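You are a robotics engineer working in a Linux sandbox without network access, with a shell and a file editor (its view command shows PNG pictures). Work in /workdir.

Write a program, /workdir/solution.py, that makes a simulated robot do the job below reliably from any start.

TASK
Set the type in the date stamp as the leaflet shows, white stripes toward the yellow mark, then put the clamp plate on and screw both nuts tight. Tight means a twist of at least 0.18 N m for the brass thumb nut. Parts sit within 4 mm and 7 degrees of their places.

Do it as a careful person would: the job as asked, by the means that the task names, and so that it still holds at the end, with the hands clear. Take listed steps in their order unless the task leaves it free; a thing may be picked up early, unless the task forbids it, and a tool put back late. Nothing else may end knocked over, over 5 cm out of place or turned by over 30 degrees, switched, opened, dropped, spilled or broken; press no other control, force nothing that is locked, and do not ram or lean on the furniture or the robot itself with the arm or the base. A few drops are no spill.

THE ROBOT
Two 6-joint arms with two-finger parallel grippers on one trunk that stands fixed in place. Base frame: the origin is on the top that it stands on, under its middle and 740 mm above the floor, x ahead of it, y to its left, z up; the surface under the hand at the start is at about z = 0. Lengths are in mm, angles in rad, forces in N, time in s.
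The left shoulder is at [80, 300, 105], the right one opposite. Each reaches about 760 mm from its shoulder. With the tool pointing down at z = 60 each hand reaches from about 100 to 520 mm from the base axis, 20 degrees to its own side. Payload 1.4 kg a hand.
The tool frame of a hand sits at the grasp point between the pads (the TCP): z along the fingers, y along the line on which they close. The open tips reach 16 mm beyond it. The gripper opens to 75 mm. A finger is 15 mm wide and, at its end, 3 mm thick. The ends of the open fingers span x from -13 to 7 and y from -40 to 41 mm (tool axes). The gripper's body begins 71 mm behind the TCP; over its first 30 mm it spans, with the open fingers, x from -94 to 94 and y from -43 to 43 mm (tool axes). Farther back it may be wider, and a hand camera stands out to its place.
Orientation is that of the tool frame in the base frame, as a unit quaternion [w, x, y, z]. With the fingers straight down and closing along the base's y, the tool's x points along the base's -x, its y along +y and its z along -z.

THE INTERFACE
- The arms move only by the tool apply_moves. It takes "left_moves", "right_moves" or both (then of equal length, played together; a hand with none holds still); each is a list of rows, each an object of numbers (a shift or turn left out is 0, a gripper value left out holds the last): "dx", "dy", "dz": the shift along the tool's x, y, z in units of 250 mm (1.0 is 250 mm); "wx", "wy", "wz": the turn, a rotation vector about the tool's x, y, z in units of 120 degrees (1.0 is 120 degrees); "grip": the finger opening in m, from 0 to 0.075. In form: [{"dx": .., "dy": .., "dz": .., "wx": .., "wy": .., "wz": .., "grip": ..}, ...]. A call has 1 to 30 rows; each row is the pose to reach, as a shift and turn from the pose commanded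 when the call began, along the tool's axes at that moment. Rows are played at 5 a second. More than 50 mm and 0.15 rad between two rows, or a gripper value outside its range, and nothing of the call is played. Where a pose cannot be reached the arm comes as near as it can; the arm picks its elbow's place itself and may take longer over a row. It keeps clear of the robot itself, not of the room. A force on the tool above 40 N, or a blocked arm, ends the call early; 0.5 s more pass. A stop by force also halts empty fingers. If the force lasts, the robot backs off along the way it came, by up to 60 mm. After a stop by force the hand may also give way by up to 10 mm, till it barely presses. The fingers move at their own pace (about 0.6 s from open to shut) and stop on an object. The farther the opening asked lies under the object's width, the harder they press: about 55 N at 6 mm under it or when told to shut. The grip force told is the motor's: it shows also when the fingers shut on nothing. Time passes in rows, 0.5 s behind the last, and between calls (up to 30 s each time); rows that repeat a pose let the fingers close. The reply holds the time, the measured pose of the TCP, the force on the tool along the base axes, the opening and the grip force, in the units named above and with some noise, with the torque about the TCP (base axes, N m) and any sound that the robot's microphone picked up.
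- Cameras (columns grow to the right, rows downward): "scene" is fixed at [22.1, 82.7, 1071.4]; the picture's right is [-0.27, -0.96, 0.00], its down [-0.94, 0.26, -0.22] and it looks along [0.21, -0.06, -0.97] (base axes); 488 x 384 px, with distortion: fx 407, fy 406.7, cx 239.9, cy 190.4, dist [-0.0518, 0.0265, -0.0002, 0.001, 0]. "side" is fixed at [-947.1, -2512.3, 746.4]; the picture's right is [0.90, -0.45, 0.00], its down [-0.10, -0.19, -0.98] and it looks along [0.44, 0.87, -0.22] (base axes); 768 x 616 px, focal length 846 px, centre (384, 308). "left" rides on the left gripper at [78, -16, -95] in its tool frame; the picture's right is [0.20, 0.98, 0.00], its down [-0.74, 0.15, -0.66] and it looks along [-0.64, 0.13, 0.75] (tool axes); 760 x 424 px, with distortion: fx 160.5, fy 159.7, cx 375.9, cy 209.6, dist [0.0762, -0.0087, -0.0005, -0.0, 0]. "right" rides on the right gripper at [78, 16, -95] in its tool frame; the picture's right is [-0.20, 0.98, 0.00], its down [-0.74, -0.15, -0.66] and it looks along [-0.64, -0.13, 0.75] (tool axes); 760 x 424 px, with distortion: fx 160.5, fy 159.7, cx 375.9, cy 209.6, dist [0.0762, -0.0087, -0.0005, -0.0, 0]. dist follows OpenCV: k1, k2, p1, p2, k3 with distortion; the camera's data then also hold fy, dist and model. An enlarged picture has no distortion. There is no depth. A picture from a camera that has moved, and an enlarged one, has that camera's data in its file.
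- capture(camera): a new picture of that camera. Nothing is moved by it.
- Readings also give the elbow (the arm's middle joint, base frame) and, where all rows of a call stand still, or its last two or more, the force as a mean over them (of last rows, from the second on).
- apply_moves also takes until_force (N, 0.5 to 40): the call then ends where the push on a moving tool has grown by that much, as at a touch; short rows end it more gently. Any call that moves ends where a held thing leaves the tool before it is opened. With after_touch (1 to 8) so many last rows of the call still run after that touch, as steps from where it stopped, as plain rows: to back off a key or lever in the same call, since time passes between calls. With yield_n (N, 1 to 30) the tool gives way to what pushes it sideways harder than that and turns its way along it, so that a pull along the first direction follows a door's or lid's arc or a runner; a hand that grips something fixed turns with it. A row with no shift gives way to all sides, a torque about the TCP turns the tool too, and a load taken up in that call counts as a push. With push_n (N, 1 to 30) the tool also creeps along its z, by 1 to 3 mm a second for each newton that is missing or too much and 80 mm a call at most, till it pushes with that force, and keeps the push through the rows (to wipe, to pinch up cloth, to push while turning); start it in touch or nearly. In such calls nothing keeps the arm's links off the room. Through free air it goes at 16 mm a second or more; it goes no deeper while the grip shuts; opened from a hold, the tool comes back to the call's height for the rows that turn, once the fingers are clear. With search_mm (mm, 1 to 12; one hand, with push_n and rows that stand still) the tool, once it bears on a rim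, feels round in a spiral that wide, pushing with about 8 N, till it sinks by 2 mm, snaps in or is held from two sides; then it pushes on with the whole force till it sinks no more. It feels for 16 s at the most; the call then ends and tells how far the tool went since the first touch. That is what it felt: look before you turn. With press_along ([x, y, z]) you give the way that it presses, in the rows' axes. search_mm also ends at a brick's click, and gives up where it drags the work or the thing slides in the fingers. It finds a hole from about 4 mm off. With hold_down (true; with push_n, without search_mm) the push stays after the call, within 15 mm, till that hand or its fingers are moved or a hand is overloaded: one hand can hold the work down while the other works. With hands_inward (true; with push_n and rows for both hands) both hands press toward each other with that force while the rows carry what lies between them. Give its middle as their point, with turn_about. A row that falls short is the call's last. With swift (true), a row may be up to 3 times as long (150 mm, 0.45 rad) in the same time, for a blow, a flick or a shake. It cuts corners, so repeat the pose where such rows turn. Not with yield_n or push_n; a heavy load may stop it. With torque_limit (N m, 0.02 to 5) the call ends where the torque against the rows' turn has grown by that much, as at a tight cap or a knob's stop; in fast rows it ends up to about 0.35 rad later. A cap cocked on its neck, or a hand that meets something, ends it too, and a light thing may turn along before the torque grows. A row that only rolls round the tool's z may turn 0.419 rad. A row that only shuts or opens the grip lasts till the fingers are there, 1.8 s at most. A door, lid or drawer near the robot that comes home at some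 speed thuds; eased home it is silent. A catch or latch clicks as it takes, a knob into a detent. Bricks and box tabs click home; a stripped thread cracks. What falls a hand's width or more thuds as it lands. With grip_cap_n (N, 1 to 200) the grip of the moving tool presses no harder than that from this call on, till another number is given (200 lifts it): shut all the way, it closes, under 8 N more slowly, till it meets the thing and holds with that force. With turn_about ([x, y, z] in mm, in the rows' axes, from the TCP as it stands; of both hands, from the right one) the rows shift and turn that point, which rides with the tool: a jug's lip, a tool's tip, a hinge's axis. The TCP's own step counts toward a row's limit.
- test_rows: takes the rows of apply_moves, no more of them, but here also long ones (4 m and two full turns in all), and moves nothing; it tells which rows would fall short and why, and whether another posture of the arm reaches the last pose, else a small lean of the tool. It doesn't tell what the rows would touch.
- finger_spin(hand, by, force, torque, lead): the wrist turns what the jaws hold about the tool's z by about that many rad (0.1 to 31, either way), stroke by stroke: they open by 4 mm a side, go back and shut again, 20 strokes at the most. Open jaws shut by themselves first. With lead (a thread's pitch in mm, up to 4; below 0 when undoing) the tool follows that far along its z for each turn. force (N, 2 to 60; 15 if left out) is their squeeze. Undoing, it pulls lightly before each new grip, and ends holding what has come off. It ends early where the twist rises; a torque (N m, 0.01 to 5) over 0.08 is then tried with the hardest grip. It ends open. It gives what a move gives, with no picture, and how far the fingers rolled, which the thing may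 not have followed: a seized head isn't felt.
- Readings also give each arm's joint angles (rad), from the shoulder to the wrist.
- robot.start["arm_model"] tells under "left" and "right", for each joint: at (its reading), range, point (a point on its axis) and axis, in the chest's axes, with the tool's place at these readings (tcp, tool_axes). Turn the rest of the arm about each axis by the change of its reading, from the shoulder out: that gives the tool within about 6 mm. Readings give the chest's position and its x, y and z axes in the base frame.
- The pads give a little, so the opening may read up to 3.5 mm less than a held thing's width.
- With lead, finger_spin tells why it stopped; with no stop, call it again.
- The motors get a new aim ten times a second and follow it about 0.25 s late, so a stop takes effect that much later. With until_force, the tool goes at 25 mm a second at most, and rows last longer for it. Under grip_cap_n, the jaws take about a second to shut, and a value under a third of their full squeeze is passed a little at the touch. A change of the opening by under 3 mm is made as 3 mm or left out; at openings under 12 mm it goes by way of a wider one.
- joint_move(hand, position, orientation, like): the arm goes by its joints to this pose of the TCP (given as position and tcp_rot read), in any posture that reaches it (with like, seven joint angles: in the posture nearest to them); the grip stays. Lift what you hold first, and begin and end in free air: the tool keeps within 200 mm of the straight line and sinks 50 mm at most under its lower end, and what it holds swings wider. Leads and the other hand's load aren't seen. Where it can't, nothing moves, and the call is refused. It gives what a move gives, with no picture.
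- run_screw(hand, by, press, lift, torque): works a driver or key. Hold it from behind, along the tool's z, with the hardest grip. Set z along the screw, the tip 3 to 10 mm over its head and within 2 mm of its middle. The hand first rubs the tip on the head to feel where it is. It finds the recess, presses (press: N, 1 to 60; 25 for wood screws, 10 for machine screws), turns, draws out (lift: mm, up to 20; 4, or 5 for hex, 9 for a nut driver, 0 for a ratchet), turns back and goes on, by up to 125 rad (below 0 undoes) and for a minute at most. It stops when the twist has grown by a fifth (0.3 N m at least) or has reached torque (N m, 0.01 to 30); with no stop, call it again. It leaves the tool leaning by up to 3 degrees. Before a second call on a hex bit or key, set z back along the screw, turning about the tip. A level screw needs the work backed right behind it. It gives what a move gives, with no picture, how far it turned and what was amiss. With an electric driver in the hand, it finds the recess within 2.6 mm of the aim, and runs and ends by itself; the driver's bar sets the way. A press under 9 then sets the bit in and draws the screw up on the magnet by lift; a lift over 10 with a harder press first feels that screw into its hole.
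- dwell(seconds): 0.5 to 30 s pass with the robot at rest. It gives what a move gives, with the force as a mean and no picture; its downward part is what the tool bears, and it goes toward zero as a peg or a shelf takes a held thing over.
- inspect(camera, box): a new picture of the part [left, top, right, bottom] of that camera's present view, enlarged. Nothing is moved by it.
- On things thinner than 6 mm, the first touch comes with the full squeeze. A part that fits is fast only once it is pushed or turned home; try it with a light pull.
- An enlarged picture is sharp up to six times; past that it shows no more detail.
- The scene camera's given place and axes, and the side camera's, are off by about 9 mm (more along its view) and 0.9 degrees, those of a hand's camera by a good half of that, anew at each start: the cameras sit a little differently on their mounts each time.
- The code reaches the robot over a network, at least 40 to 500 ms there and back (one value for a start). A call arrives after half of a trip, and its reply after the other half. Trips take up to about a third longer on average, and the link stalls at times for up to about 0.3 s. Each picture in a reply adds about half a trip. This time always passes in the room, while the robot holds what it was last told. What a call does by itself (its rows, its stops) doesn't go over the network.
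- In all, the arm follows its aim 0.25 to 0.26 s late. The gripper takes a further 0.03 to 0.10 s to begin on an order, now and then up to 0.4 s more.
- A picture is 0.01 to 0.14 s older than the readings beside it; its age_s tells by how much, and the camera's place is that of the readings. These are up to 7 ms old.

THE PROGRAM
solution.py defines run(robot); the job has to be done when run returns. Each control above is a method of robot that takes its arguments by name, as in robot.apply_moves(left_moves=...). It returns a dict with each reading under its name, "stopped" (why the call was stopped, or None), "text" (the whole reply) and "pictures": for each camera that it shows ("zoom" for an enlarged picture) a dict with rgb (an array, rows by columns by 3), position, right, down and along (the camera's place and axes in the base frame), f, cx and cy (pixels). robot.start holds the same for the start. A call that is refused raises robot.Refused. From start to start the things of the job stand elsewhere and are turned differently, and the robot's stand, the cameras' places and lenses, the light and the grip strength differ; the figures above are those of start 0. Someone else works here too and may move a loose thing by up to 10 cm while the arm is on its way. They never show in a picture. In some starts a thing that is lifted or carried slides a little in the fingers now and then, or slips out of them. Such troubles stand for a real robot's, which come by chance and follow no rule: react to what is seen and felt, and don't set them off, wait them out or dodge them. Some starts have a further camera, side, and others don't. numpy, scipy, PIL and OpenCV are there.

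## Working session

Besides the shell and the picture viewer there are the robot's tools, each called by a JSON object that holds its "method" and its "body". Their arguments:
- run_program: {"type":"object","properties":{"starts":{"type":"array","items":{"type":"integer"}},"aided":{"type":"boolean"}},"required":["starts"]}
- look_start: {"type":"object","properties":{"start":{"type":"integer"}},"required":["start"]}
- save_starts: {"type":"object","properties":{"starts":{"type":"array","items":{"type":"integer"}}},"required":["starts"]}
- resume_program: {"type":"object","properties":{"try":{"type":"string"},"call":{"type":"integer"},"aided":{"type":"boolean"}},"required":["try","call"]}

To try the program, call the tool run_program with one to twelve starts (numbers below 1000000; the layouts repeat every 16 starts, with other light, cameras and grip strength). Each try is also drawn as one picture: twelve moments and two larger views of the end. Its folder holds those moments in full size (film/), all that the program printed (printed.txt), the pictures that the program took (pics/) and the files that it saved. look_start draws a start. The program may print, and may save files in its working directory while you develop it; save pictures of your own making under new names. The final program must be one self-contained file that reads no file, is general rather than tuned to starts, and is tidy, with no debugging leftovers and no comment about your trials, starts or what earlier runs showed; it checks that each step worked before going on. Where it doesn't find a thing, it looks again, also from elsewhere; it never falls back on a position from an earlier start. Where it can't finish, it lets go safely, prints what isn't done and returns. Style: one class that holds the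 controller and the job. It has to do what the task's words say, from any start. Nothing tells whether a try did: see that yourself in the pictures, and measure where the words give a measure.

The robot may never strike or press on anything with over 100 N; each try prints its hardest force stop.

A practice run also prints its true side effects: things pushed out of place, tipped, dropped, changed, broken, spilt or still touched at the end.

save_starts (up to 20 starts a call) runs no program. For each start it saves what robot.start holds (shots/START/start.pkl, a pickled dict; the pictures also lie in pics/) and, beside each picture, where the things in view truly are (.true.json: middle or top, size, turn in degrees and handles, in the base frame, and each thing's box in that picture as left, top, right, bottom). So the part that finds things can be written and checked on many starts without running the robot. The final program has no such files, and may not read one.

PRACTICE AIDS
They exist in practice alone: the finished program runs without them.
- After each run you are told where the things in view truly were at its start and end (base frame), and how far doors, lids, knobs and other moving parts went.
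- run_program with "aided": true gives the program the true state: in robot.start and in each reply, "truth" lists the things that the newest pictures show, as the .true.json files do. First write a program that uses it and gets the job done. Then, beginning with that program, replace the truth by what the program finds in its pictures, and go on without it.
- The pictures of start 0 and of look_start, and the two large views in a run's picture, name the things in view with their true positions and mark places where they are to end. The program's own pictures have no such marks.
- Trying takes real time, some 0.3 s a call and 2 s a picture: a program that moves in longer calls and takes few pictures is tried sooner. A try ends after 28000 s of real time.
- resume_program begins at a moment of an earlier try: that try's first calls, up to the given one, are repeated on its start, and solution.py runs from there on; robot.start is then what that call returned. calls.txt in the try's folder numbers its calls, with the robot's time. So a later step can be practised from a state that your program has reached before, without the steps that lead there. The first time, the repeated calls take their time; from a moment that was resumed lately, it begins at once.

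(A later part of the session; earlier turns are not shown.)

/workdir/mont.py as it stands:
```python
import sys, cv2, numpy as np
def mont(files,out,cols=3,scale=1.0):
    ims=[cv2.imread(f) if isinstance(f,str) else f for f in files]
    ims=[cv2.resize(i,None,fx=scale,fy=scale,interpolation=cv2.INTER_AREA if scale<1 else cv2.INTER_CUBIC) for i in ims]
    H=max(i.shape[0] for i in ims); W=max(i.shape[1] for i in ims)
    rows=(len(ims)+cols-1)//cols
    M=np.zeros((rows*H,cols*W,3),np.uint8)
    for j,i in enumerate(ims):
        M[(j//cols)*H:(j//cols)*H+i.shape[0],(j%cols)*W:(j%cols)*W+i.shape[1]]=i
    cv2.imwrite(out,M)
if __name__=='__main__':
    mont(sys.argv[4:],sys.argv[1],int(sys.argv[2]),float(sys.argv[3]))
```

{"method": "run_program", "body": {"starts": [129,130,132,133,134,136,138,139,140,141,142,143]}}

```text
start 129: the program ran to its end; ended at 817 s after 554 calls; force stops 0; side effects: none; picture: runs/046_start129/film.png
truly, at the start (base frame, mm): type holder middle [214.0, -59.0, 24.0], turned -4.0 degrees; red word block middle [299.0, -159.0, 17.0], turned -122.0 degrees; red day block middle [301.0, -211.0, 17.0], turned -173.0 degrees; red month block middle [359.0, 27.0, 17.0], turned -131.0 degrees; red year block middle [393.0, -255.0, 17.0], turned -23.0 degrees; blue word block middle [424.0, -343.0, 17.0], turned -167.0 degrees; blue day block middle [206.0, 204.0, 17.0], turned -26.0 degrees; blue month block middle [306.0, -273.0, 17.0], turned -3.0 degrees; blue year block middle [152.0, 58.0, 17.0], turned -90.0 degrees; clamp plate middle [452.0, 30.0, 4.0], turned -103.0 degrees; brass thumb nut middle [351.0, 209.0, 7.0], turned 105.0 degrees; brass thumb nut middle [352.0, -181.0, 7.0], turned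 -179.0 degrees; date stamp leaflet middle [629.0, -50.0, 133.0], turned -90.0 degrees
truly, at the end (base frame, mm): type holder middle [214.0, -59.0, 24.0], turned -4.0 degrees; red word block middle [255.0, -46.0, 37.0], turned -4.0 degrees; red day block middle [223.0, -44.0, 37.0], turned -4.0 degrees; red month block middle [199.0, -43.0, 37.0], turned -4.0 degrees; red year block middle [168.0, -40.0, 37.0], turned -4.0 degrees; blue word block middle [253.0, -76.0, 37.0], turned -4.0 degrees; blue day block middle [221.0, -74.0, 37.0], turned -4.0 degrees; blue month block middle [197.0, -72.0, 37.0], turned -4.0 degrees; blue year block middle [166.0, -70.0, 37.0], turned -4.0 degrees; clamp plate middle [213.0, -58.0, 34.0], turned 176.0 degrees; brass thumb nut middle [318.0, -66.0, 45.0], turned 48.0 degrees; brass thumb nut middle [110.0, -51.0, 45.0], turned 146.0 degrees; date stamp leaflet middle [629.0, -50.0, 133.0], turned -90.0 degrees
The type is set and both nuts are tight.
sim 817 s, wall 1397 s, 554 calls

start 130: the program ran to its end; ended at 824 s after 540 calls; force stops 0; side effects: none; picture: runs/046_start130/film.png
truly, at the start (base frame, mm): type holder middle [317.0, 164.0, 24.0], turned -137.0 degrees; red word block middle [428.0, 401.0, 17.0], turned -67.0 degrees; red day block middle [276.0, -31.0, 17.0], turned 98.0 degrees; red month block middle [245.0, 226.0, 17.0], turned 117.0 degrees; red year block middle [78.0, -110.0, 17.0], turned 161.0 degrees; blue word block middle [157.0, 34.0, 17.0], turned -109.0 degrees; blue day block middle [675.0, 311.0, 17.0], turned -40.0 degrees; blue month block middle [242.0, -106.0, 17.0], turned -16.0 degrees; blue year block middle [549.0, 342.0, 17.0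], turned -140.0 degrees; clamp plate middle [405.0, 80.0, 4.0], turned 65.0 degrees; brass thumb nut middle [482.0, 258.0, 7.0], turned 69.0 degrees; brass thumb nut middle [86.0, -37.0, 7.0], turned 28.0 degrees; date stamp leaflet middle [528.0, -63.0, 133.0], turned -133.0 degrees
truly, at the end (base frame, mm): type holder middle [317.0, 163.0, 24.0], turned -137.0 degrees; red word block middle [298.0, 124.0, 37.0], turned -137.0 degrees; red day block middle [321.0, 146.0, 37.0], turned -137.0 degrees; red month block middle [339.0, 162.0, 37.0], turned -137.0 degrees; red year block middle [362.0, 184.0, 37.0], turned -137.0 degrees; blue word block middle [278.0, 146.0, 37.0], turned -137.0 degrees; blue day block middle [301.0, 169.0, 37.0], turned -137.0 degrees; blue month block middle [319.0, 185.0, 37.0], turned -137.0 degrees; blue year block middle [342.0, 206.0, 37.0], turned -137.0 degrees; clamp plate middle [317.0, 163.0, 34.0], turned 43.0 degrees; brass thumb nut middle [241.0, 92.0, 45.0], turned -145.0 degrees; brass thumb nut middle [393.0, 234.0, 45.0], turned 91.0 degrees; date stamp leaflet middle [528.0, -63.0, 133.0], turned -133.0 degrees
Trouble: the red year block doesn't go into its slot.
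The type is set and both nuts are tight.
sim 824 s, wall 1377 s, 540 calls

start 132: the program ran to its end; ended at 832 s after 554 calls; force stops 0; side effects: none; picture: runs/046_start132/film.png
truly, at the start (base frame, mm): type holder middle [300.0, 200.0, 24.0], turned -141.0 degrees; red word block middle [495.0, 552.0, 17.0], turned 70.0 degrees; red day block middle [80.0, 54.0, 17.0], turned -46.0 degrees; red month block middle [543.0, 298.0, 17.0], turned -178.0 degrees; red year block middle [213.0, -67.0, 17.0], turned 87.0 degrees; blue word block middle [263.0, -110.0, 17.0], turned 85.0 degrees; blue day block middle [484.0, 333.0, 17.0], turned -57.0 degrees; blue month block middle [69.0, -141.0, 17.0], turned 86.0 degrees; blue year block middle [474.0, 488.0, 17.0], turned 127.0 degrees; clamp plate middle [412.0, 177.0, 4.0], turned -139.0 degrees; brass thumb nut middle [420.0, 434.0, 7.0], turned 153.0 degrees; brass thumb nut middle [239.0, 300.0, 7.0], turned 22.0 degrees; date stamp leaflet middle [546.0, 69.0, 133.0], turned -134.0 degrees
truly, at the end (base frame, mm): type holder middle [300.0, 200.0, 24.0], turned -141.0 degrees; red word block middle [278.0, 162.0, 37.0], turned -141.0 degrees; red day block middle [303.0, 183.0, 37.0], turned -141.0 degrees; red month block middle [322.0, 197.0, 37.0], turned -141.0 degrees; red year block middle [346.0, 218.0, 37.0], turned -141.0 degrees; blue word block middle [258.0, 185.0, 37.0], turned -141.0 degrees; blue day block middle [284.0, 206.0, 37.0], turned -141.0 degrees; blue month block middle [303.0, 221.0, 37.0], turned -141.0 degrees; blue year block middle [328.0, 241.0, 37.0], turned -141.0 degrees; clamp plate middle [298.0, 199.0, 34.0], turned -141.0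 degrees; brass thumb nut middle [219.0, 134.0, 45.0], turned 79.0 degrees; brass thumb nut middle [381.0, 265.0, 45.0], turned 28.0 degrees; date stamp leaflet middle [546.0, 69.0, 133.0], turned -134.0 degrees
The type is set and both nuts are tight.
sim 832 s, wall 1382 s, 554 calls

start 133: the program ran to its end; ended at 882 s after 570 calls; force stops 0; side effects: none; picture: runs/046_start133/film.png
truly, at the start (base frame, mm): type holder middle [145.0, 49.0, 24.0], turned 69.0 degrees; red word block middle [302.0, 163.0, 17.0], turned -30.0 degrees; red day block middle [393.0, -324.0, 17.0], turned 100.0 degrees; red month block middle [425.0, 335.0, 17.0], turned 104.0 degrees; red year block middle [491.0, -83.0, 17.0], turned -75.0 degrees; blue word block middle [486.0, -335.0, 17.0], turned 98.0 degrees; blue day block middle [542.0, 203.0, 17.0], turned -84.0 degrees; blue month block middle [226.0, -338.0, 17.0], turned 18.0 degrees; blue year block middle [467.0, 41.0, 17.0], turned -121.0 degrees; clamp plate middle [387.0, -96.0, 4.0], turned -84.0 degrees; brass thumb nut middle [259.0, -53.0, 7.0], turned 19.0 degrees; brass thumb nut middle [148.0, -290.0, 7.0], turned -140.0 degrees; date stamp leaflet middle [629.0, -50.0, 133.0], turned -90.0 degrees
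truly, at the end (base frame, mm): type holder middle [145.0, 49.0, 24.0], turned 70.0 degrees; red word block middle [145.0, 93.0, 37.0], turned 70.0 degrees; red day block middle [134.0, 63.0, 37.0], turned 70.0 degrees; red month block middle [126.0, 41.0, 37.0], turned 69.0 degrees; red year block middle [114.0, 10.0, 37.0], turned 70.0 degrees; blue word block middle [173.0, 83.0, 37.0], turned 70.0 degrees; blue day block middle [162.0, 52.0, 37.0], turned 70.0 degrees; blue month block middle [154.0, 30.0, 37.0], turned 70.0 degrees; blue year block middle [142.0, 0.0, 37.0], turned 70.0 degrees; clamp plate middle [145.0, 50.0, 34.0], turned -110.0 degrees; brass thumb nut middle [181.0, 147.0, 45.0], turned -135.0 degrees; brass thumb nut middle [109.0, -48.0, 45.0], turned -94.0 degrees; date stamp leaflet middle [629.0, -50.0, 133.0], turned -90.0 degrees
The type is set and both nuts are tight.
sim 882 s, wall 1493 s, 570 calls

start 134: the program ran to its end; ended at 833 s after 564 calls; force stops 0; side effects: none; picture: runs/046_start134/film.png
truly, at the start (base frame, mm): type holder middle [248.0, 78.0, 24.0], turned -135.0 degrees; red word block middle [310.0, 304.0, 17.0], turned 148.0 degrees; red day block middle [123.0, -77.0, 17.0], turned -58.0 degrees; red month block middle [505.0, 307.0, 17.0], turned -94.0 degrees; red year block middle [279.0, -194.0, 17.0], turned -2.0 degrees; blue word block middle [128.0, 206.0, 17.0], turned 62.0 degrees; blue day block middle [217.0, 162.0, 17.0], turned -175.0 degrees; blue month block middle [294.0, -53.0, 17.0], turned 17.0 degrees; blue year block middle [533.0, 264.0, 17.0], turned -99.0 degrees; clamp plate middle [390.0, 77.0, 4.0], turned -146.0 degrees; brass thumb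 nut middle [424.0, 445.0, 7.0], turned 110.0 degrees; brass thumb nut middle [101.0, -114.0, 7.0], turned 137.0 degrees; date stamp leaflet middle [499.0, -59.0, 133.0], turned -135.0 degrees
truly, at the end (base frame, mm): type holder middle [248.0, 78.0, 24.0], turned -135.0 degrees; red word block middle [228.0, 38.0, 37.0], turned -135.0 degrees; red day block middle [251.0, 61.0, 37.0], turned -135.0 degrees; red month block middle [267.0, 78.0, 37.0], turned -135.0 degrees; red year block middle [290.0, 100.0, 37.0], turned -135.0 degrees; blue word block middle [207.0, 59.0, 37.0], turned -135.0 degrees; blue day block middle [230.0, 82.0, 37.0], turned -135.0 degrees; blue month block middle [246.0, 99.0, 37.0], turned -135.0 degrees; blue year block middle [269.0, 121.0, 37.0], turned -135.0 degrees; clamp plate middle [246.0, 78.0, 34.0], turned -135.0 degrees; brass thumb nut middle [321.0, 152.0, 45.0], turned 35.0 degrees; brass thumb nut middle [174.0, 5.0, 45.0], turned -139.0 degrees; date stamp leaflet middle [499.0, -59.0, 133.0], turned -135.0 degrees
The type is set and both nuts are tight.
sim 833 s, wall 1411 s, 564 calls

start 136: the program ran to its end; ended at 654 s after 664 calls; force stops 0; side effects: none; picture: runs/046_start136/film.png
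truly, at the start (base frame, mm): type holder middle [252.0, 220.0, 24.0], turned -178.0 degrees; red word block middle [345.0, 345.0, 17.0], turned -37.0 degrees; red day block middle [269.0, -150.0, 17.0], turned -23.0 degrees; red month block middle [339.0, 415.0, 17.0], turned 143.0 degrees; red year block middle [413.0, 317.0, 17.0], turned -19.0 degrees; blue word block middle [145.0, 26.0, 17.0], turned -90.0 degrees; blue day block middle [536.0, 379.0, 17.0], turned -167.0 degrees; blue month block middle [194.0, -31.0, 17.0], turned 152.0 degrees; blue year block middle [588.0, 426.0, 17.0], turned -28.0 degrees; clamp plate middle [441.0, 57.0, 4.0], turned 46.0 degrees; brass thumb nut middle [527.0, 290.0, 7.0], turned -5.0 degrees; brass thumb nut middle [293.0, 16.0, 7.0], turned -46.0 degrees; date stamp leaflet middle [551.0, -56.0, 133.0], turned -135.0 degrees
truly, at the end (base frame, mm): type holder middle [252.0, 220.0, 24.0], turned -178.0 degrees; red word block middle [210.0, 204.0, 37.0], turned -178.0 degrees; red day block middle [244.0, 205.0, 37.0], turned -178.0 degrees; red month block middle [267.0, 205.0, 37.0], turned -178.0 degrees; red year block middle [299.0, 206.0, 37.0], turned -178.0 degrees; blue word block middle [210.0, 234.0, 37.0], turned -178.0 degrees; blue day block middle [242.0, 235.0, 37.0], turned -178.0 degrees; blue month block middle [266.0, 235.0, 37.0], turned -178.0 degrees; blue year block middle [298.0, 237.0, 37.0], turned -178.0 degrees; clamp plate middle [377.0, 176.0, 30.0], turned 93.0 degrees; brass thumb nut middle [527.0, 290.0, 7.0], turned -5.0 degrees; brass thumb nut middle [293.0, 16.0, 7.0], turned -46.0 degrees; date stamp leaflet middle [551.0, -56.0, 133.0], turned -135.0 degrees
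Trouble: the left arm stopped short.
Giving up: not found: clamp plate.
Not done: clamp plate, nut 1, nut 2.
sim 654 s, wall 1133 s, 664 calls

start 138: the program ran to its end; ended at 834 s after 566 calls; force stops 0; side effects: none; picture: runs/046_start138/film.png
truly, at the start (base frame, mm): type holder middle [264.0, 221.0, 24.0], turned 50.0 degrees; red word block middle [554.0, 233.0, 17.0], turned 2.0 degrees; red day block middle [304.0, 111.0, 17.0], turned 35.0 degrees; red month block middle [421.0, 265.0, 17.0], turned -147.0 degrees; red year block middle [382.0, 333.0, 17.0], turned 17.0 degrees; blue word block middle [214.0, 25.0, 17.0], turned 72.0 degrees; blue day block middle [605.0, 275.0, 17.0], turned 11.0 degrees; blue month block middle [162.0, 68.0, 17.0], turned -74.0 degrees; blue year block middle [478.0, 456.0, 17.0], turned 49.0 degrees; clamp plate middle [433.0, 122.0, 4.0], turned 41.0 degrees; brass thumb nut middle [444.0, 372.0, 7.0], turned -178.0 degrees; brass thumb nut middle [172.0, -30.0, 7.0], turned 164.0 degrees; date stamp leaflet middle [506.0, -30.0, 133.0], turned -135.0 degrees
truly, at the end (base frame, mm): type holder middle [264.0, 221.0, 24.0], turned 50.0 degrees; red word block middle [279.0, 261.0, 37.0], turned 50.0 degrees; red day block middle [258.0, 236.0, 37.0], turned 50.0 degrees; red month block middle [242.0, 218.0, 37.0], turned 50.0 degrees; red year block middle [222.0, 194.0, 37.0], turned 50.0 degrees; blue word block middle [302.0, 243.0, 37.0], turned 50.0 degrees; blue day block middle [282.0, 218.0, 37.0], turned 50.0 degrees; blue month block middle [266.0, 200.0, 37.0], turned 50.0 degrees; blue year block middle [245.0, 175.0, 37.0], turned 50.0 degrees; clamp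 plate middle [263.0, 220.0, 34.0], turned -130.0 degrees; brass thumb nut middle [198.0, 141.0, 45.0], turned -49.0 degrees; brass thumb nut middle [331.0, 300.0, 45.0], turned -137.0 degrees; date stamp leaflet middle [506.0, -30.0, 133.0], turned -135.0 degrees
The type is set and both nuts are tight.
sim 834 s, wall 1426 s, 566 calls

start 139: the program ran to its end; ended at 1030 s after 612 calls; force stops 0; side effects: none; picture: runs/046_start139/film.png
truly, at the start (base frame, mm): type holder middle [319.0, 165.0, 24.0], turned -91.0 degrees; red word block middle [299.0, 436.0, 17.0], turned -69.0 degrees; red day block middle [564.0, -104.0, 17.0], turned 165.0 degrees; red month block middle [350.0, 510.0, 17.0], turned 149.0 degrees; red year block middle [486.0, -47.0, 17.0], turned -132.0 degrees; blue word block middle [207.0, -209.0, 17.0], turned -113.0 degrees; blue day block middle [414.0, 340.0, 17.0], turned 74.0 degrees; blue month block middle [407.0, 8.0, 17.0], turned -143.0 degrees; blue year block middle [183.0, 207.0, 17.0], turned -14.0 degrees; clamp plate middle [417.0, 180.0, 4.0], turned 83.0 degrees; brass thumb nut middle [230.0, 123.0, 7.0], turned 42.0 degrees; brass thumb nut middle [493.0, 212.0, 7.0], turned 117.0 degrees; date stamp leaflet middle [629.0, 150.0, 133.0], turned -90.0 degrees
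truly, at the end (base frame, mm): type holder middle [319.0, 165.0, 24.0], turned -90.0 degrees; red word block middle [334.0, 125.0, 37.0], turned -90.0 degrees; red day block middle [334.0, 157.0, 37.0], turned -90.0 degrees; red month block middle [334.0, 181.0, 37.0], turned -90.0 degrees; red year block middle [334.0, 213.0, 37.0], turned -90.0 degrees; blue word block middle [304.0, 125.0, 37.0], turned -90.0 degrees; blue day block middle [304.0, 157.0, 37.0], turned -90.0 degrees; blue month block middle [304.0, 181.0, 37.0], turned -90.0 degrees; blue year block middle [304.0, 213.0, 37.0], turned -90.0 degrees; clamp plate middle [319.0, 165.0, 34.0], turned -91.0 degrees; brass thumb nut middle [319.0, 61.0, 45.0], turned 70.0 degrees; brass thumb nut middle [319.0, 269.0, 45.0], turned -42.0 degrees; date stamp leaflet middle [629.0, 150.0, 133.0], turned -90.0 degrees
Trouble: the red year block has been moved.
The type is set and both nuts are tight.
sim 1030 s, wall 1696 s, 612 calls

start 140: the program ran to its end; ended at 1033 s after 600 calls; force stops 0; side effects: none; picture: runs/046_start140/film.png
truly, at the start (base frame, mm): type holder middle [116.0, -144.0, 24.0], turned 172.0 degrees; red word block middle [150.0, -6.0, 17.0], turned 123.0 degrees; red day block middle [168.0, -221.0, 17.0], turned 119.0 degrees; red month block middle [135.0, 120.0, 17.0], turned 163.0 degrees; red year block middle [235.0, -321.0, 17.0], turned -62.0 degrees; blue word block middle [345.0, -209.0, 17.0], turned -148.0 degrees; blue day block middle [316.0, 261.0, 17.0], turned -150.0 degrees; blue month block middle [203.0, 108.0, 17.0], turned 71.0 degrees; blue year block middle [228.0, 457.0, 17.0], turned -54.0 degrees; clamp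 plate middle [281.0, 87.0, 4.0], turned 82.0 degrees; brass thumb nut middle [390.0, 326.0, 7.0], turned -111.0 degrees; brass thumb nut middle [284.0, -128.0, 7.0], turned 15.0 degrees; date stamp leaflet middle [529.0, 50.0, 133.0], turned -90.0 degrees
truly, at the end (base frame, mm): type holder middle [116.0, -145.0, 24.0], turned 173.0 degrees; red word block middle [73.0, -155.0, 37.0], turned 173.0 degrees; red day block middle [106.0, -159.0, 37.0], turned 173.0 degrees; red month block middle [129.0, -161.0, 37.0], turned 173.0 degrees; red year block middle [161.0, -166.0, 37.0], turned 173.0 degrees; blue word block middle [77.0, -125.0, 37.0], turned 173.0 degrees; blue day block middle [109.0, -130.0, 37.0], turned 172.0 degrees; blue month block middle [132.0, -133.0, 37.0], turned 172.0 degrees; blue year block middle [164.0, -137.0, 37.0], turned 173.0 degrees; clamp plate middle [116.0, -145.0, 34.0], turned -7.0 degrees; brass thumb nut middle [13.0, -132.0, 45.0], turned 96.0 degrees; brass thumb nut middle [219.0, -159.0, 45.0], turned 166.0 degrees; date stamp leaflet middle [529.0, 50.0, 133.0], turned -90.0 degrees
The type is set and both nuts are tight.
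sim 1033 s, wall 1635 s, 600 calls

start 141: the program ran to its end; ended at 790 s after 561 calls; force stops 0; side effects: none; picture: runs/046_start141/film.png
truly, at the start (base frame, mm): type holder middle [258.0, 166.0, 24.0], turned -135.0 degrees; red word block middle [451.0, 472.0, 17.0], turned -43.0 degrees; red day block middle [448.0, 143.0, 17.0], turned 43.0 degrees; red month block middle [198.0, 364.0, 17.0], turned -168.0 degrees; red year block middle [141.0, 59.0, 17.0], turned 164.0 degrees; blue word block middle [162.0, -107.0, 17.0], turned 89.0 degrees; blue day block middle [348.0, 366.0, 17.0], turned 101.0 degrees; blue month block middle [287.0, -17.0, 17.0], turned -113.0 degrees; blue year block middle [392.0, 292.0, 17.0], turned 133.0 degrees; clamp plate middle [301.0, 94.0, 4.0], turned -133.0 degrees; brass thumb nut middle [430.0, 196.0, 7.0], turned -24.0 degrees; brass thumb nut middle [36.0, 88.0, 7.0], turned 59.0 degrees; date stamp leaflet middle [480.0, -56.0, 133.0], turned -135.0 degrees
truly, at the end (base frame, mm): type holder middle [258.0, 166.0, 24.0], turned -135.0 degrees; red word block middle [239.0, 125.0, 37.0], turned -135.0 degrees; red day block middle [262.0, 149.0, 37.0], turned -135.0 degrees; red month block middle [279.0, 165.0, 37.0], turned -135.0 degrees; red year block middle [302.0, 188.0, 37.0], turned -135.0 degrees; blue word block middle [218.0, 146.0, 37.0], turned -135.0 degrees; blue day block middle [242.0, 170.0, 37.0], turned -135.0 degrees; blue month block middle [259.0, 187.0, 37.0], turned -135.0 degrees; blue year block middle [281.0, 209.0, 37.0], turned -135.0 degrees; clamp plate middle [259.0, 167.0, 34.0], turned 45.0 degrees; brass thumb nut middle [332.0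, 239.0, 45.0], turned -36.0 degrees; brass thumb nut middle [185.0, 92.0, 45.0], turned 93.0 degrees; date stamp leaflet middle [480.0, -56.0, 133.0], turned -135.0 degrees
Trouble: the red month block doesn't go into its slot.
The type is set and both nuts are tight.
sim 790 s, wall 1363 s, 561 calls

start 142: the program ran to its end; ended at 1000 s after 708 calls; force stops 0; side effects: none; picture: runs/046_start142/film.png
truly, at the start (base frame, mm): type holder middle [329.0, 166.0, 24.0], turned -135.0 degrees; red word block middle [474.0, 499.0, 17.0], turned -97.0 degrees; red day block middle [169.0, 245.0, 17.0], turned -35.0 degrees; red month block middle [438.0, 341.0, 17.0], turned -10.0 degrees; red year block middle [115.0, 121.0, 17.0], turned 54.0 degrees; blue word block middle [239.0, -74.0, 17.0], turned -125.0 degrees; blue day block middle [655.0, 198.0, 17.0], turned 113.0 degrees; blue month block middle [264.0, -224.0, 17.0], turned -110.0 degrees; blue year block middle [270.0, 394.0, 17.0], turned -39.0 degrees; clamp plate middle [372.0, 88.0, 4.0], turned -137.0 degrees; brass thumb nut middle [604.0, 442.0, 7.0], turned -95.0 degrees; brass thumb nut middle [313.0, 274.0, 7.0], turned 135.0 degrees; date stamp leaflet middle [486.0, -55.0, 133.0], turned -127.0 degrees
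truly, at the end (base frame, mm): type holder middle [331.0, 164.0, 24.0], turned -135.0 degrees; red word block middle [312.0, 124.0, 37.0], turned -135.0 degrees; red day block middle [336.0, 148.0, 37.0], turned -135.0 degrees; red month block middle [352.0, 164.0, 37.0], turned -135.0 degrees; red year block middle [375.0, 187.0, 37.0], turned -135.0 degrees; blue word block middle [292.0, 146.0, 37.0], turned -135.0 degrees; blue day block middle [315.0, 169.0, 37.0], turned -135.0 degrees; blue month block middle [331.0, 186.0, 37.0], turned -135.0 degrees; blue year block middle [354.0, 208.0, 37.0], turned -135.0 degrees; clamp plate middle [332.0, 164.0, 34.0], turned -135.0 degrees; brass thumb nut middle [257.0, 91.0, 45.0], turned 64.0 degrees; brass thumb nut middle [405.0, 238.0, 45.0], turned 67.0 degrees; date stamp leaflet middle [486.0, -55.0, 133.0], turned -127.0 degrees
Trouble: the blue day block isn't where it was.
Trouble: the blue day block has been moved.
Trouble: the blue year block doesn't go into its slot.
Trouble: the nut 1 isn't where it was.
The type is set and both nuts are tight.
sim 1000 s, wall 1701 s, 708 calls

start 143: the program ran to its end; ended at 821 s after 539 calls; force stops 0; side effects: none; picture: runs/046_start143/film.png
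truly, at the start (base frame, mm): type holder middle [294.0, 296.0, 24.0], turned -65.0 degrees; red word block middle [483.0, 168.0, 17.0], turned 37.0 degrees; red day block middle [111.0, -100.0, 17.0], turned -27.0 degrees; red month block middle [414.0, 351.0, 17.0], turned 51.0 degrees; red year block middle [89.0, 140.0, 17.0], turned 142.0 degrees; blue word block middle [268.0, 83.0, 17.0], turned 135.0 degrees; blue day block middle [460.0, 314.0, 17.0], turned -85.0 degrees; blue month block middle [217.0, 222.0, 17.0], turned 76.0 degrees; blue year block middle [676.0, 283.0, 17.0], turned 94.0 degrees; clamp plate middle [329.0, 24.0, 4.0], turned -127.0 degrees; brass thumb nut middle [508.0, 235.0, 7.0], turned -58.0 degrees; brass thumb nut middle [201.0, 55.0, 7.0], turned -67.0 degrees; date stamp leaflet middle [480.0, -57.0, 133.0], turned -136.0 degrees
truly, at the end (base frame, mm): type holder middle [294.0, 296.0, 24.0], turned -65.0 degrees; red word block middle [325.0, 266.0, 37.0], turned -65.0 degrees; red day block middle [311.0, 295.0, 37.0], turned -65.0 degrees; red month block middle [301.0, 317.0, 37.0], turned -65.0 degrees; red year block middle [288.0, 346.0, 37.0], turned -65.0 degrees; blue word block middle [298.0, 253.0, 37.0], turned -65.0 degrees; blue day block middle [284.0, 282.0, 37.0], turned -65.0 degrees; blue month block middle [275.0, 303.0, 37.0], turned -65.0 degrees; blue year block middle [261.0, 332.0, 37.0], turned -65.0 degrees; clamp plate middle [295.0, 295.0, 34.0], turned 115.0 degrees; brass thumb nut middle [338.0, 202.0, 45.0], turned 125.0 degrees; brass thumb nut middle [250.0, 390.0, 45.0], turned 10.0 degrees; date stamp leaflet middle [480.0, -57.0, 133.0], turned -136.0 degrees
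The type is set and both nuts are tight.
sim 821 s, wall 1349 s, 539 calls
```

```bash
cd /workdir; grep -n "INSTALL clamp" runs/046_start136/trace.txt | cut -c1-80; awk '/INSTALL clamp/{f=1} f' runs/046_start136/trace.txt | head -60 | cut -c1-220
```

```text
712: 363 p146  416.8 INSTALL clamp plate call 363 offsets [array([ 2.4,  0. ,  0
 363 p146  416.8 INSTALL clamp plate call 363 offsets [array([ 2.4,  0. ,  0.1,  0.1, -0.9,  1.6]), array([ 1.9,  0.4, -0.6, -3.8, -0.9, -1. ])]
 363 p146  416.8  plan clamp plate ('left', array([ -0. ,   0. ,  17.5, 180. ,  -0. ,  -0. ]), 58)
 363 p146  416.8  > pick clamp plate
 364 p146  420.4     follow left [447.6  71.3  62.2] err [-2.2 -0.4  2.6] mrad [ -1. -13.  11.  -2.  -6.   3.] [0 1 0 1 1 1] gap 73.8 F [-7.2, 7.3, -2.3] M 0.05
 365 p147  420.4     fit clamp plate left sup 0.75 share 0.88 surp 0.8 [-1.9  0.1  0.8 -0.   0.1 -0. ]
 365 p147  420.4    look left clamp plate True [449.8  71.4   0.2  -0.2   0.   48.2] facing 0
 366 p147  422.2     follow left [449.6  71.1  47.3] err [-0.1 -0.5  2.7] mrad [ 0. -7.  1.  0. -4.  3.] [0 1 1 0 1 1] gap 73.8 F [0.6, -0.3, 0.9] M 0.04
 367 p148  422.2     fit clamp plate left sup 0.72 share 0.88 surp 0.8 [-0.9 -0.  -0.   0.  -0.1  0. ]
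 367 p148  422.2    look left clamp plate True [449.7  71.4   0.1  -0.2  -0.   48.3] facing 0
 371 p148  426.3     settle left [-0.1 -0.4  1.4] [-0.1  0.2 -0. ] lag [-2. 19.  2.  1.  2. -5.]
 372 p148  427.4     follow left [451.6  69.7  29.8] err [ 2.  -1.8  3.1] mrad [  1.   2. -16.   7.  -6.   2.] [1 1 1 0 0 1] gap 73.8 F [-0.3, 0.8, 1.8] M 0.04
 373 p148  428.8     follow left [450.4  72.5  16.9] err [ 0.7  1.  -0.8] mrad [ 3.  4. -3.  3. -0.  4.] [1 1 1 0 1 1] gap 73.8 F [3.4, -3.9, 2.6] M 0.0
 373 p148  428.8     settle left [-1.2  0.1 -0.8] [-0.2  0.  -0. ] lag [-2. -8. -8.  6. -7. -3.]
 374 p148  430.4     grip left 0 57.4
 375 p148  431.5     follow left [448.4  74.2  21.2] err [-1.3  2.7 -4.5] mrad [ 3. 10.  1.  6.  0. -1.] [1 0 0 1 1 0] gap 57.4 F [-2.4, 2.3, -3.1] M -0.04
 376 p148  432.9     follow left [447.9  73.   50.6] err [-1.7  1.4 -9. ] mrad [ 1. 22. -2.  6. -1. -1.] [0 0 0 1 1 0] gap 57.4 F [-3.5, 3.3, -4.6] M -0.04
 377 p149  432.9     fit clamp plate left sup 0.76 share 0.80 surp 1.7 [ 1.9  0.2  0.2 -0.   0.1  0.2]
 377 p149  432.9    hold [  -0.7   -0.2   16.4 -180.     0.3   -0.2]
 377 p149  432.9  plan clamp plate {'seated': np.True_, 'place': array([ 0.,  0., 30.,  0.,  0.,  0.])}
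 377 p149  432.9  > fit_plate left
 378 p149  436.9   REPLY apply_moves ['stopped in row 11 (left hand): the held thing left the tool; the commanded pose is now the measured one']
 378 p149  436.9 PRINT Trouble: the left arm stopped short.
 378 p149  436.9  > recover left
 379 p149  437.8  > recover right
 379 p149  437.8  > search
 379 p149  437.8  > discover scene
 381 p151  437.8     fit clamp plate scene sup 0.04 share 0.54 surp 1.5 [-1.8  1.5  0.4 -0.   0.1  1.9]
 382 p152  437.8     fit clamp plate scene sup 0.03 share 0.65 surp 0.9 [ 0.  -3.8  0.   0.   0.   0.2]
 383 p153  437.8     fit clamp plate scene sup 0.00 share 0.08 surp 0.0 [ 0.  0.  0.  0. -0.  0.]
 384 p154  437.8     fit clamp plate scene sup 0.40 share 0.47 surp 0.3 [-0.5  2.  -0.  -0.  -0.  -0.1]
 384 p154  437.8  > park left 0
 385 p154  442.5     follow left [274.7 301.5 182.2] err [0.9 1.5 2.6] mrad [ 1. -8. -3. -4.  7.  5.] [1 0 1 0 1 0] gap 0.0 F [2.3, 0.5, 3.2] M -0.04
 385 p154  442.5  > park right 0
 385 p154  442.5  > discover scene
 387 p156  442.5     fit clamp plate scene sup 0.57 share 0.86 surp 0.1 [ 0.1 -0.9  0.3  0.  -0.1 -0.2]
 388 p157  442.5     fit clamp plate scene sup 0.36 share 0.89 surp 0.2 [ 0.1 -1.4  0.4  0.1 -0.  -0.1]
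 389 p158  442.5     fit clamp plate scene sup 0.04 share 0.54 surp 1.3 [-1.9  2.9  0.3 -0.   0.1  1.3]
 390 p159  442.5     fit clamp plate scene None
 390 p159  442.5  > park left 1.1
 391 p159  447.2     follow left [164.8 112.9 175.6] err [-1.6 -1.6 -4. ] mrad [-2. 12.  6. -3. -9. -4.] [0 1 1 1 0 0] gap 0.0 F [1.7, -0.4, 2.2] M 0.02
 391 p159  447.2  > park right -0.5
 391 p159  447.2  > discover scene
 393 p161  447.2     fit clamp plate scene sup 0.58 share 0.85 surp 7.5 [ 8.3 -1.7 -1.2 -0.  -0.9 -0.2]
 394 p162  447.2     fit clamp plate scene sup 0.03 share 0.49 surp 0.6 [-0.   3.  -0.  -0.  -0.  -0.4]
 395 p163  447.2     fit clamp plate scene sup 0.04 share 0.54 surp 1.4 [-2.1  2.5  0.3 -0.   0.1  1.5]
 396 p164  447.2     fit clamp plate scene None
 396 p164  447.2  > discover left
 398 p166  447.2     fit clamp plate left None
 399 p167  447.2     fit clamp plate left sup 0.54 share 0.93 surp 6.9 [-1.5  3.8  8.6 -0.3 -0.1  0.5]
 400 p168  447.2     fit clamp plate left sup 0.05 share 0.68 surp 0.1 [ 0.5  0.6 -0.3  0.  -0.   0.4]
 401 p169  447.2     fit clamp plate left sup 0.39 share 0.67 surp 1.3 [-3.4 -2.9  0.   0.2 -0.1 -0. ]
 401 p169  447.2  > discover right
 403 p171  447.2     fit clamp plate right sup 0.43 share 0.81 surp 8.3 [-32.1   5.2  11.9  -1.3  -0.2   0.1]
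 404 p172  447.2     fit clamp plate right sup 0.45 share 0.89 surp 2.6 [-11.8   1.6   7.3  -0.2  -0.3   0.2]
 405 p173  447.2     fit clamp plate right sup 0.23 share 0.23 surp 3.1 [ 3.7 -8.  -3.5 -0.4 -0.3 -1.3]
 406 p174  447.2     fit clamp plate right sup 0.21 share 0.87 surp 7.7 [-1.9 -7.1  0.7 -0.2 -0.6 -3.5]
 406 p174  447.2  > park left -0.5
 407 p174  457.3     follow left [250.6 394.3 183.4] err [-2.   1.3  3.8] mrad [ -4. -11.  -7.   6.  19.  -4.] [1 0 0 1 1 1] gap 0.0 F [0.8, -0.8, 0.0] M 0.04
 407 p174  457.3  > park right 1.1
 408 p174  459.5     follow right [ 164.7 -118.7  180.4] err [-1.7 -4.1  0.9] mrad [ -9. -13.   4.  12.  14. -25.] [1 0 1 1 1 0] gap 26.0 F [0.6, -1.3, 1.9] M 0.1
```

View /workdir/runs/046_start136/film.png

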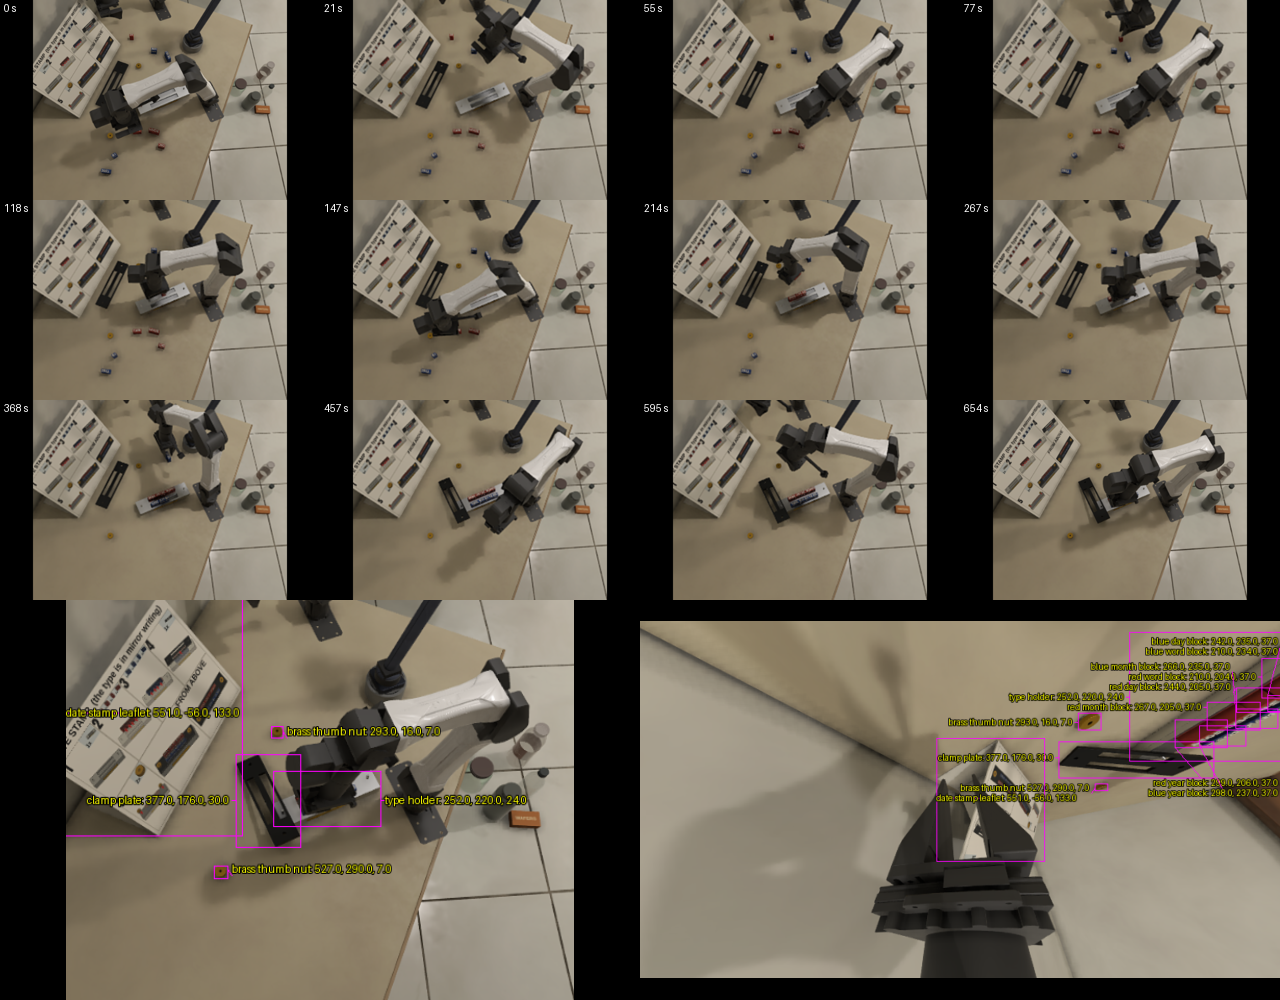

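```bash
cd /workdir; for f in $(grep -l "held thing left" runs/*/trace.txt); do n=$(grep -n "held thing left" $f | head -1 | cut -d: -f1); echo "$f $(grep -c 'held thing left' $f) :: $(head -$n $f | grep -E ' > (pick|insert|fit_plate|start_nut|set_down)' | tail -2 | cut -c1-60 | tr '\n' '|') $(sed -n ${n}p $f | cut -c1-60)"; done; ls runs | awk -F_ '$1>=30' | wc -l; cat hooks/h23.py; ls hooks; ls runs/046_start136/ck*
```

```text
runs/027_start51/trace.txt 6 ::  145 p73   132.1  > insert_block left| 158 p78   146.0  > pick red word block|  166 p79   158.6   REPLY apply_moves ['stopped in row 3 (rig
runs/032_start72/trace.txt 2 ::  475 p161  636.7  > pick nut 2| 485 p164  648.5  > start_nut left|  486 p164  651.2   REPLY apply_moves ['stopped in row 6 (lef
runs/033_start95/trace.txt 1 ::  266 p112  265.3  > insert_block left| 282 p119  282.7  > pick clamp plate|  293 p122  293.2   REPLY apply_moves ['stopped in row 1 (lef
runs/040_start120/trace.txt 1 ::  365 p143  462.6  > pick clamp plate| 376 p146  480.5  > fit_plate left|  377 p146  483.5   REPLY apply_moves ['stopped in row 6 (lef
runs/046_start136/trace.txt 1 ::  363 p146  416.8  > pick clamp plate| 377 p149  432.9  > fit_plate left|  378 p149  436.9   REPLY apply_moves ['stopped in row 11 (le
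67
def _HOOK(job):
    DateStampJob.set_type = lambda s: None
    job.run()
h1.py
h2.py
h20.py
h21.py
h22.py
h23.py
h24.py
h3.py
h30.py
h4.py
h5.py
h6.py
h7.py
h8.py
runs/046_start136/ck_118.pkl
runs/046_start136/ck_141.pkl
runs/046_start136/ck_184.pkl
runs/046_start136/ck_226.pkl
runs/046_start136/ck_250.pkl
runs/046_start136/ck_276.pkl
runs/046_start136/ck_318.pkl
runs/046_start136/ck_363.pkl
runs/046_start136/ck_72.pkl
```

```bash
cd /workdir; python3 pv.py 046_start136 155 156 167 -s1.0; cat pv.py; cat replay.py | head -60; cat ck.py
```

```text
392 392
# python3 pv.py run p1 p2 ... : montage of pictures (trace numbering) with fitted outlines -> v/m.png
import sys,glob,pickle,cv2,numpy as np
from mont import mont
run=sys.argv[1]; run=run if run.startswith('runs') else 'runs/'+run
fs=sorted(glob.glob(run+'/pics/*_zoom.png'),key=lambda f:int(f.split('/')[-1].split('_')[0]))
log,fits=pickle.load(open(run+'/log.pkl','rb'))
n=sum(e[0]=='inspect' for e in log); fs=fs[len(fs)-n:] if len(fs)>n else fs
ims=[]; plain='-n' in sys.argv; sc=[float(a[2:]) for a in sys.argv if a.startswith('-s')]
for p in [int(a) for a in sys.argv[2:] if a[0]!='-']:
    im=cv2.imread(fs[p-1])
    for k,name,px,ok in ([] if plain else fits or []):
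        if k==p:
            for q in px: cv2.circle(im,(int(q[0]*16),int(q[1]*16)),16,(0,255,0) if ok else (255,0,255),-1,cv2.LINE_AA,4)
    cv2.putText(im,'p%d'%p,(5,20),0,0.7,(255,255,255),2); ims.append(im)
print(n,len(fs))
mont(ims,'v/m.png',min(len(ims),2 if len(ims)<=4 else 3),sc[0] if sc else 1 if len(ims)<=2 else 0.8 if len(ims)<=4 else 0.6)
# python3 replay.py RUN : replays a run from its clamp-plate checkpoint and snapshots all fits -> snap/RUN.pkl
import sys,glob,pickle,cv2,copy,os,importlib.util,numpy as np
def pics(run):
    fs=sorted(glob.glob('runs/'+run+'/pics/*_zoom.png'),key=lambda f:int(f.split('/')[-1].split('_')[0]))
    log=pickle.load(open('runs/'+run+'/log.pkl','rb'))[0]; n=sum(e[0]=='inspect' for e in log)
    return log,(fs[len(fs)-n:] if len(fs)>n else fs)
class Done(BaseException): pass
class Fake:
    class Refused(Exception): pass
    def __init__(s,log,fs,n): s.log,s.fs,s.n=log,fs,n; s.p=sum(e[0]=='inspect' for e in log[:n])
    def __getattr__(s,name):
        def f(**kw):
            if s.n>=len(s.log): raise Done
            nm,k,r=s.log[s.n]; s.n+=1
            if nm!=name or (nm=='inspect' and k!=kw): print('diverged',s.n,nm,name,k if nm=='inspect' else '',kw if nm=='inspect' else ''); raise Done
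            if 'refused' in r: raise s.Refused(r['refused'])
            if nm=='inspect':
                r=dict(r,pictures={'zoom':dict(r['pictures']['zoom'],rgb=cv2.imread(s.fs[s.p])[...,::-1])}); s.p+=1
            return r
        return f
if __name__=='__main__':
  for run in sys.argv[1:]:
    sp=importlib.util.spec_from_file_location('S','runs/'+run+'/solution.py'); S=importlib.util.module_from_spec(sp); sp.loader.exec_module(S)
    log,fs=pics(run)
    n=[int(l.split('call ')[1].split()[0]) for l in open('runs/'+run+'/trace.txt') if 'INSTALL clamp plate' in l][0]
    j=S.DateStampJob.__new__(S.DateStampJob); vars(j).update(pickle.load(open(f'runs/{run}/ck_{n}.pkl','rb'))); j.robot=R=Fake(log,fs,n)
    out=[]; fit=S.DateStampJob.fit
    def f(self,part,view,expected,spread):
        r=fit(self,part,view,expected,spread)
        if part.name.startswith(('nut','stud','clamp')):
            st={k:v for k,v in vars(self).items() if k not in('robot','lenses')}
            v={k:x for k,x in vars(view).items() if k!='rgb'}
            out.append(dict(run=run,p=R.p,file=fs[R.p-1],name=part.name,held=part.parent in self.arms,on=part.parent is self.holder,blob=pickle.dumps((st,part,v)),expected=expected,spread=spread,seen=r and r.seen,support=r and r.support,caller=sys._getframe(1).f_code.co_name))
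        return r
    S.DateStampJob.fit=f; S.print=lambda *a:None
    try:
        for p in (j.plate,*j.nuts): j.install(p)
    except (Done,RuntimeError,LookupError) as e: print('end',repr(e))
    os.makedirs('snap',exist_ok=True); pickle.dump(out,open(f'snap/{run}.pkl','wb')); print(run,len(out),R.n,len(log))
from dry import *
np.set_printoptions(linewidth=200,precision=2,suppress=True)
def job(f):
    j=J.DateStampJob.__new__(J.DateStampJob); vars(j).update(pickle.load(open(f,'rb')))
    for p in j.parts: p.shape=(J.block_shape(p.shape.colour,J.BLOCK_LENGTHS[p.name.split()[1]]) if 'block' in p.name else J.nut_shape() if 'nut' in p.name else J.plate_shape(p.parent is j.holder) if 'plate' in p.name else J.holder_shape())
    return j
```

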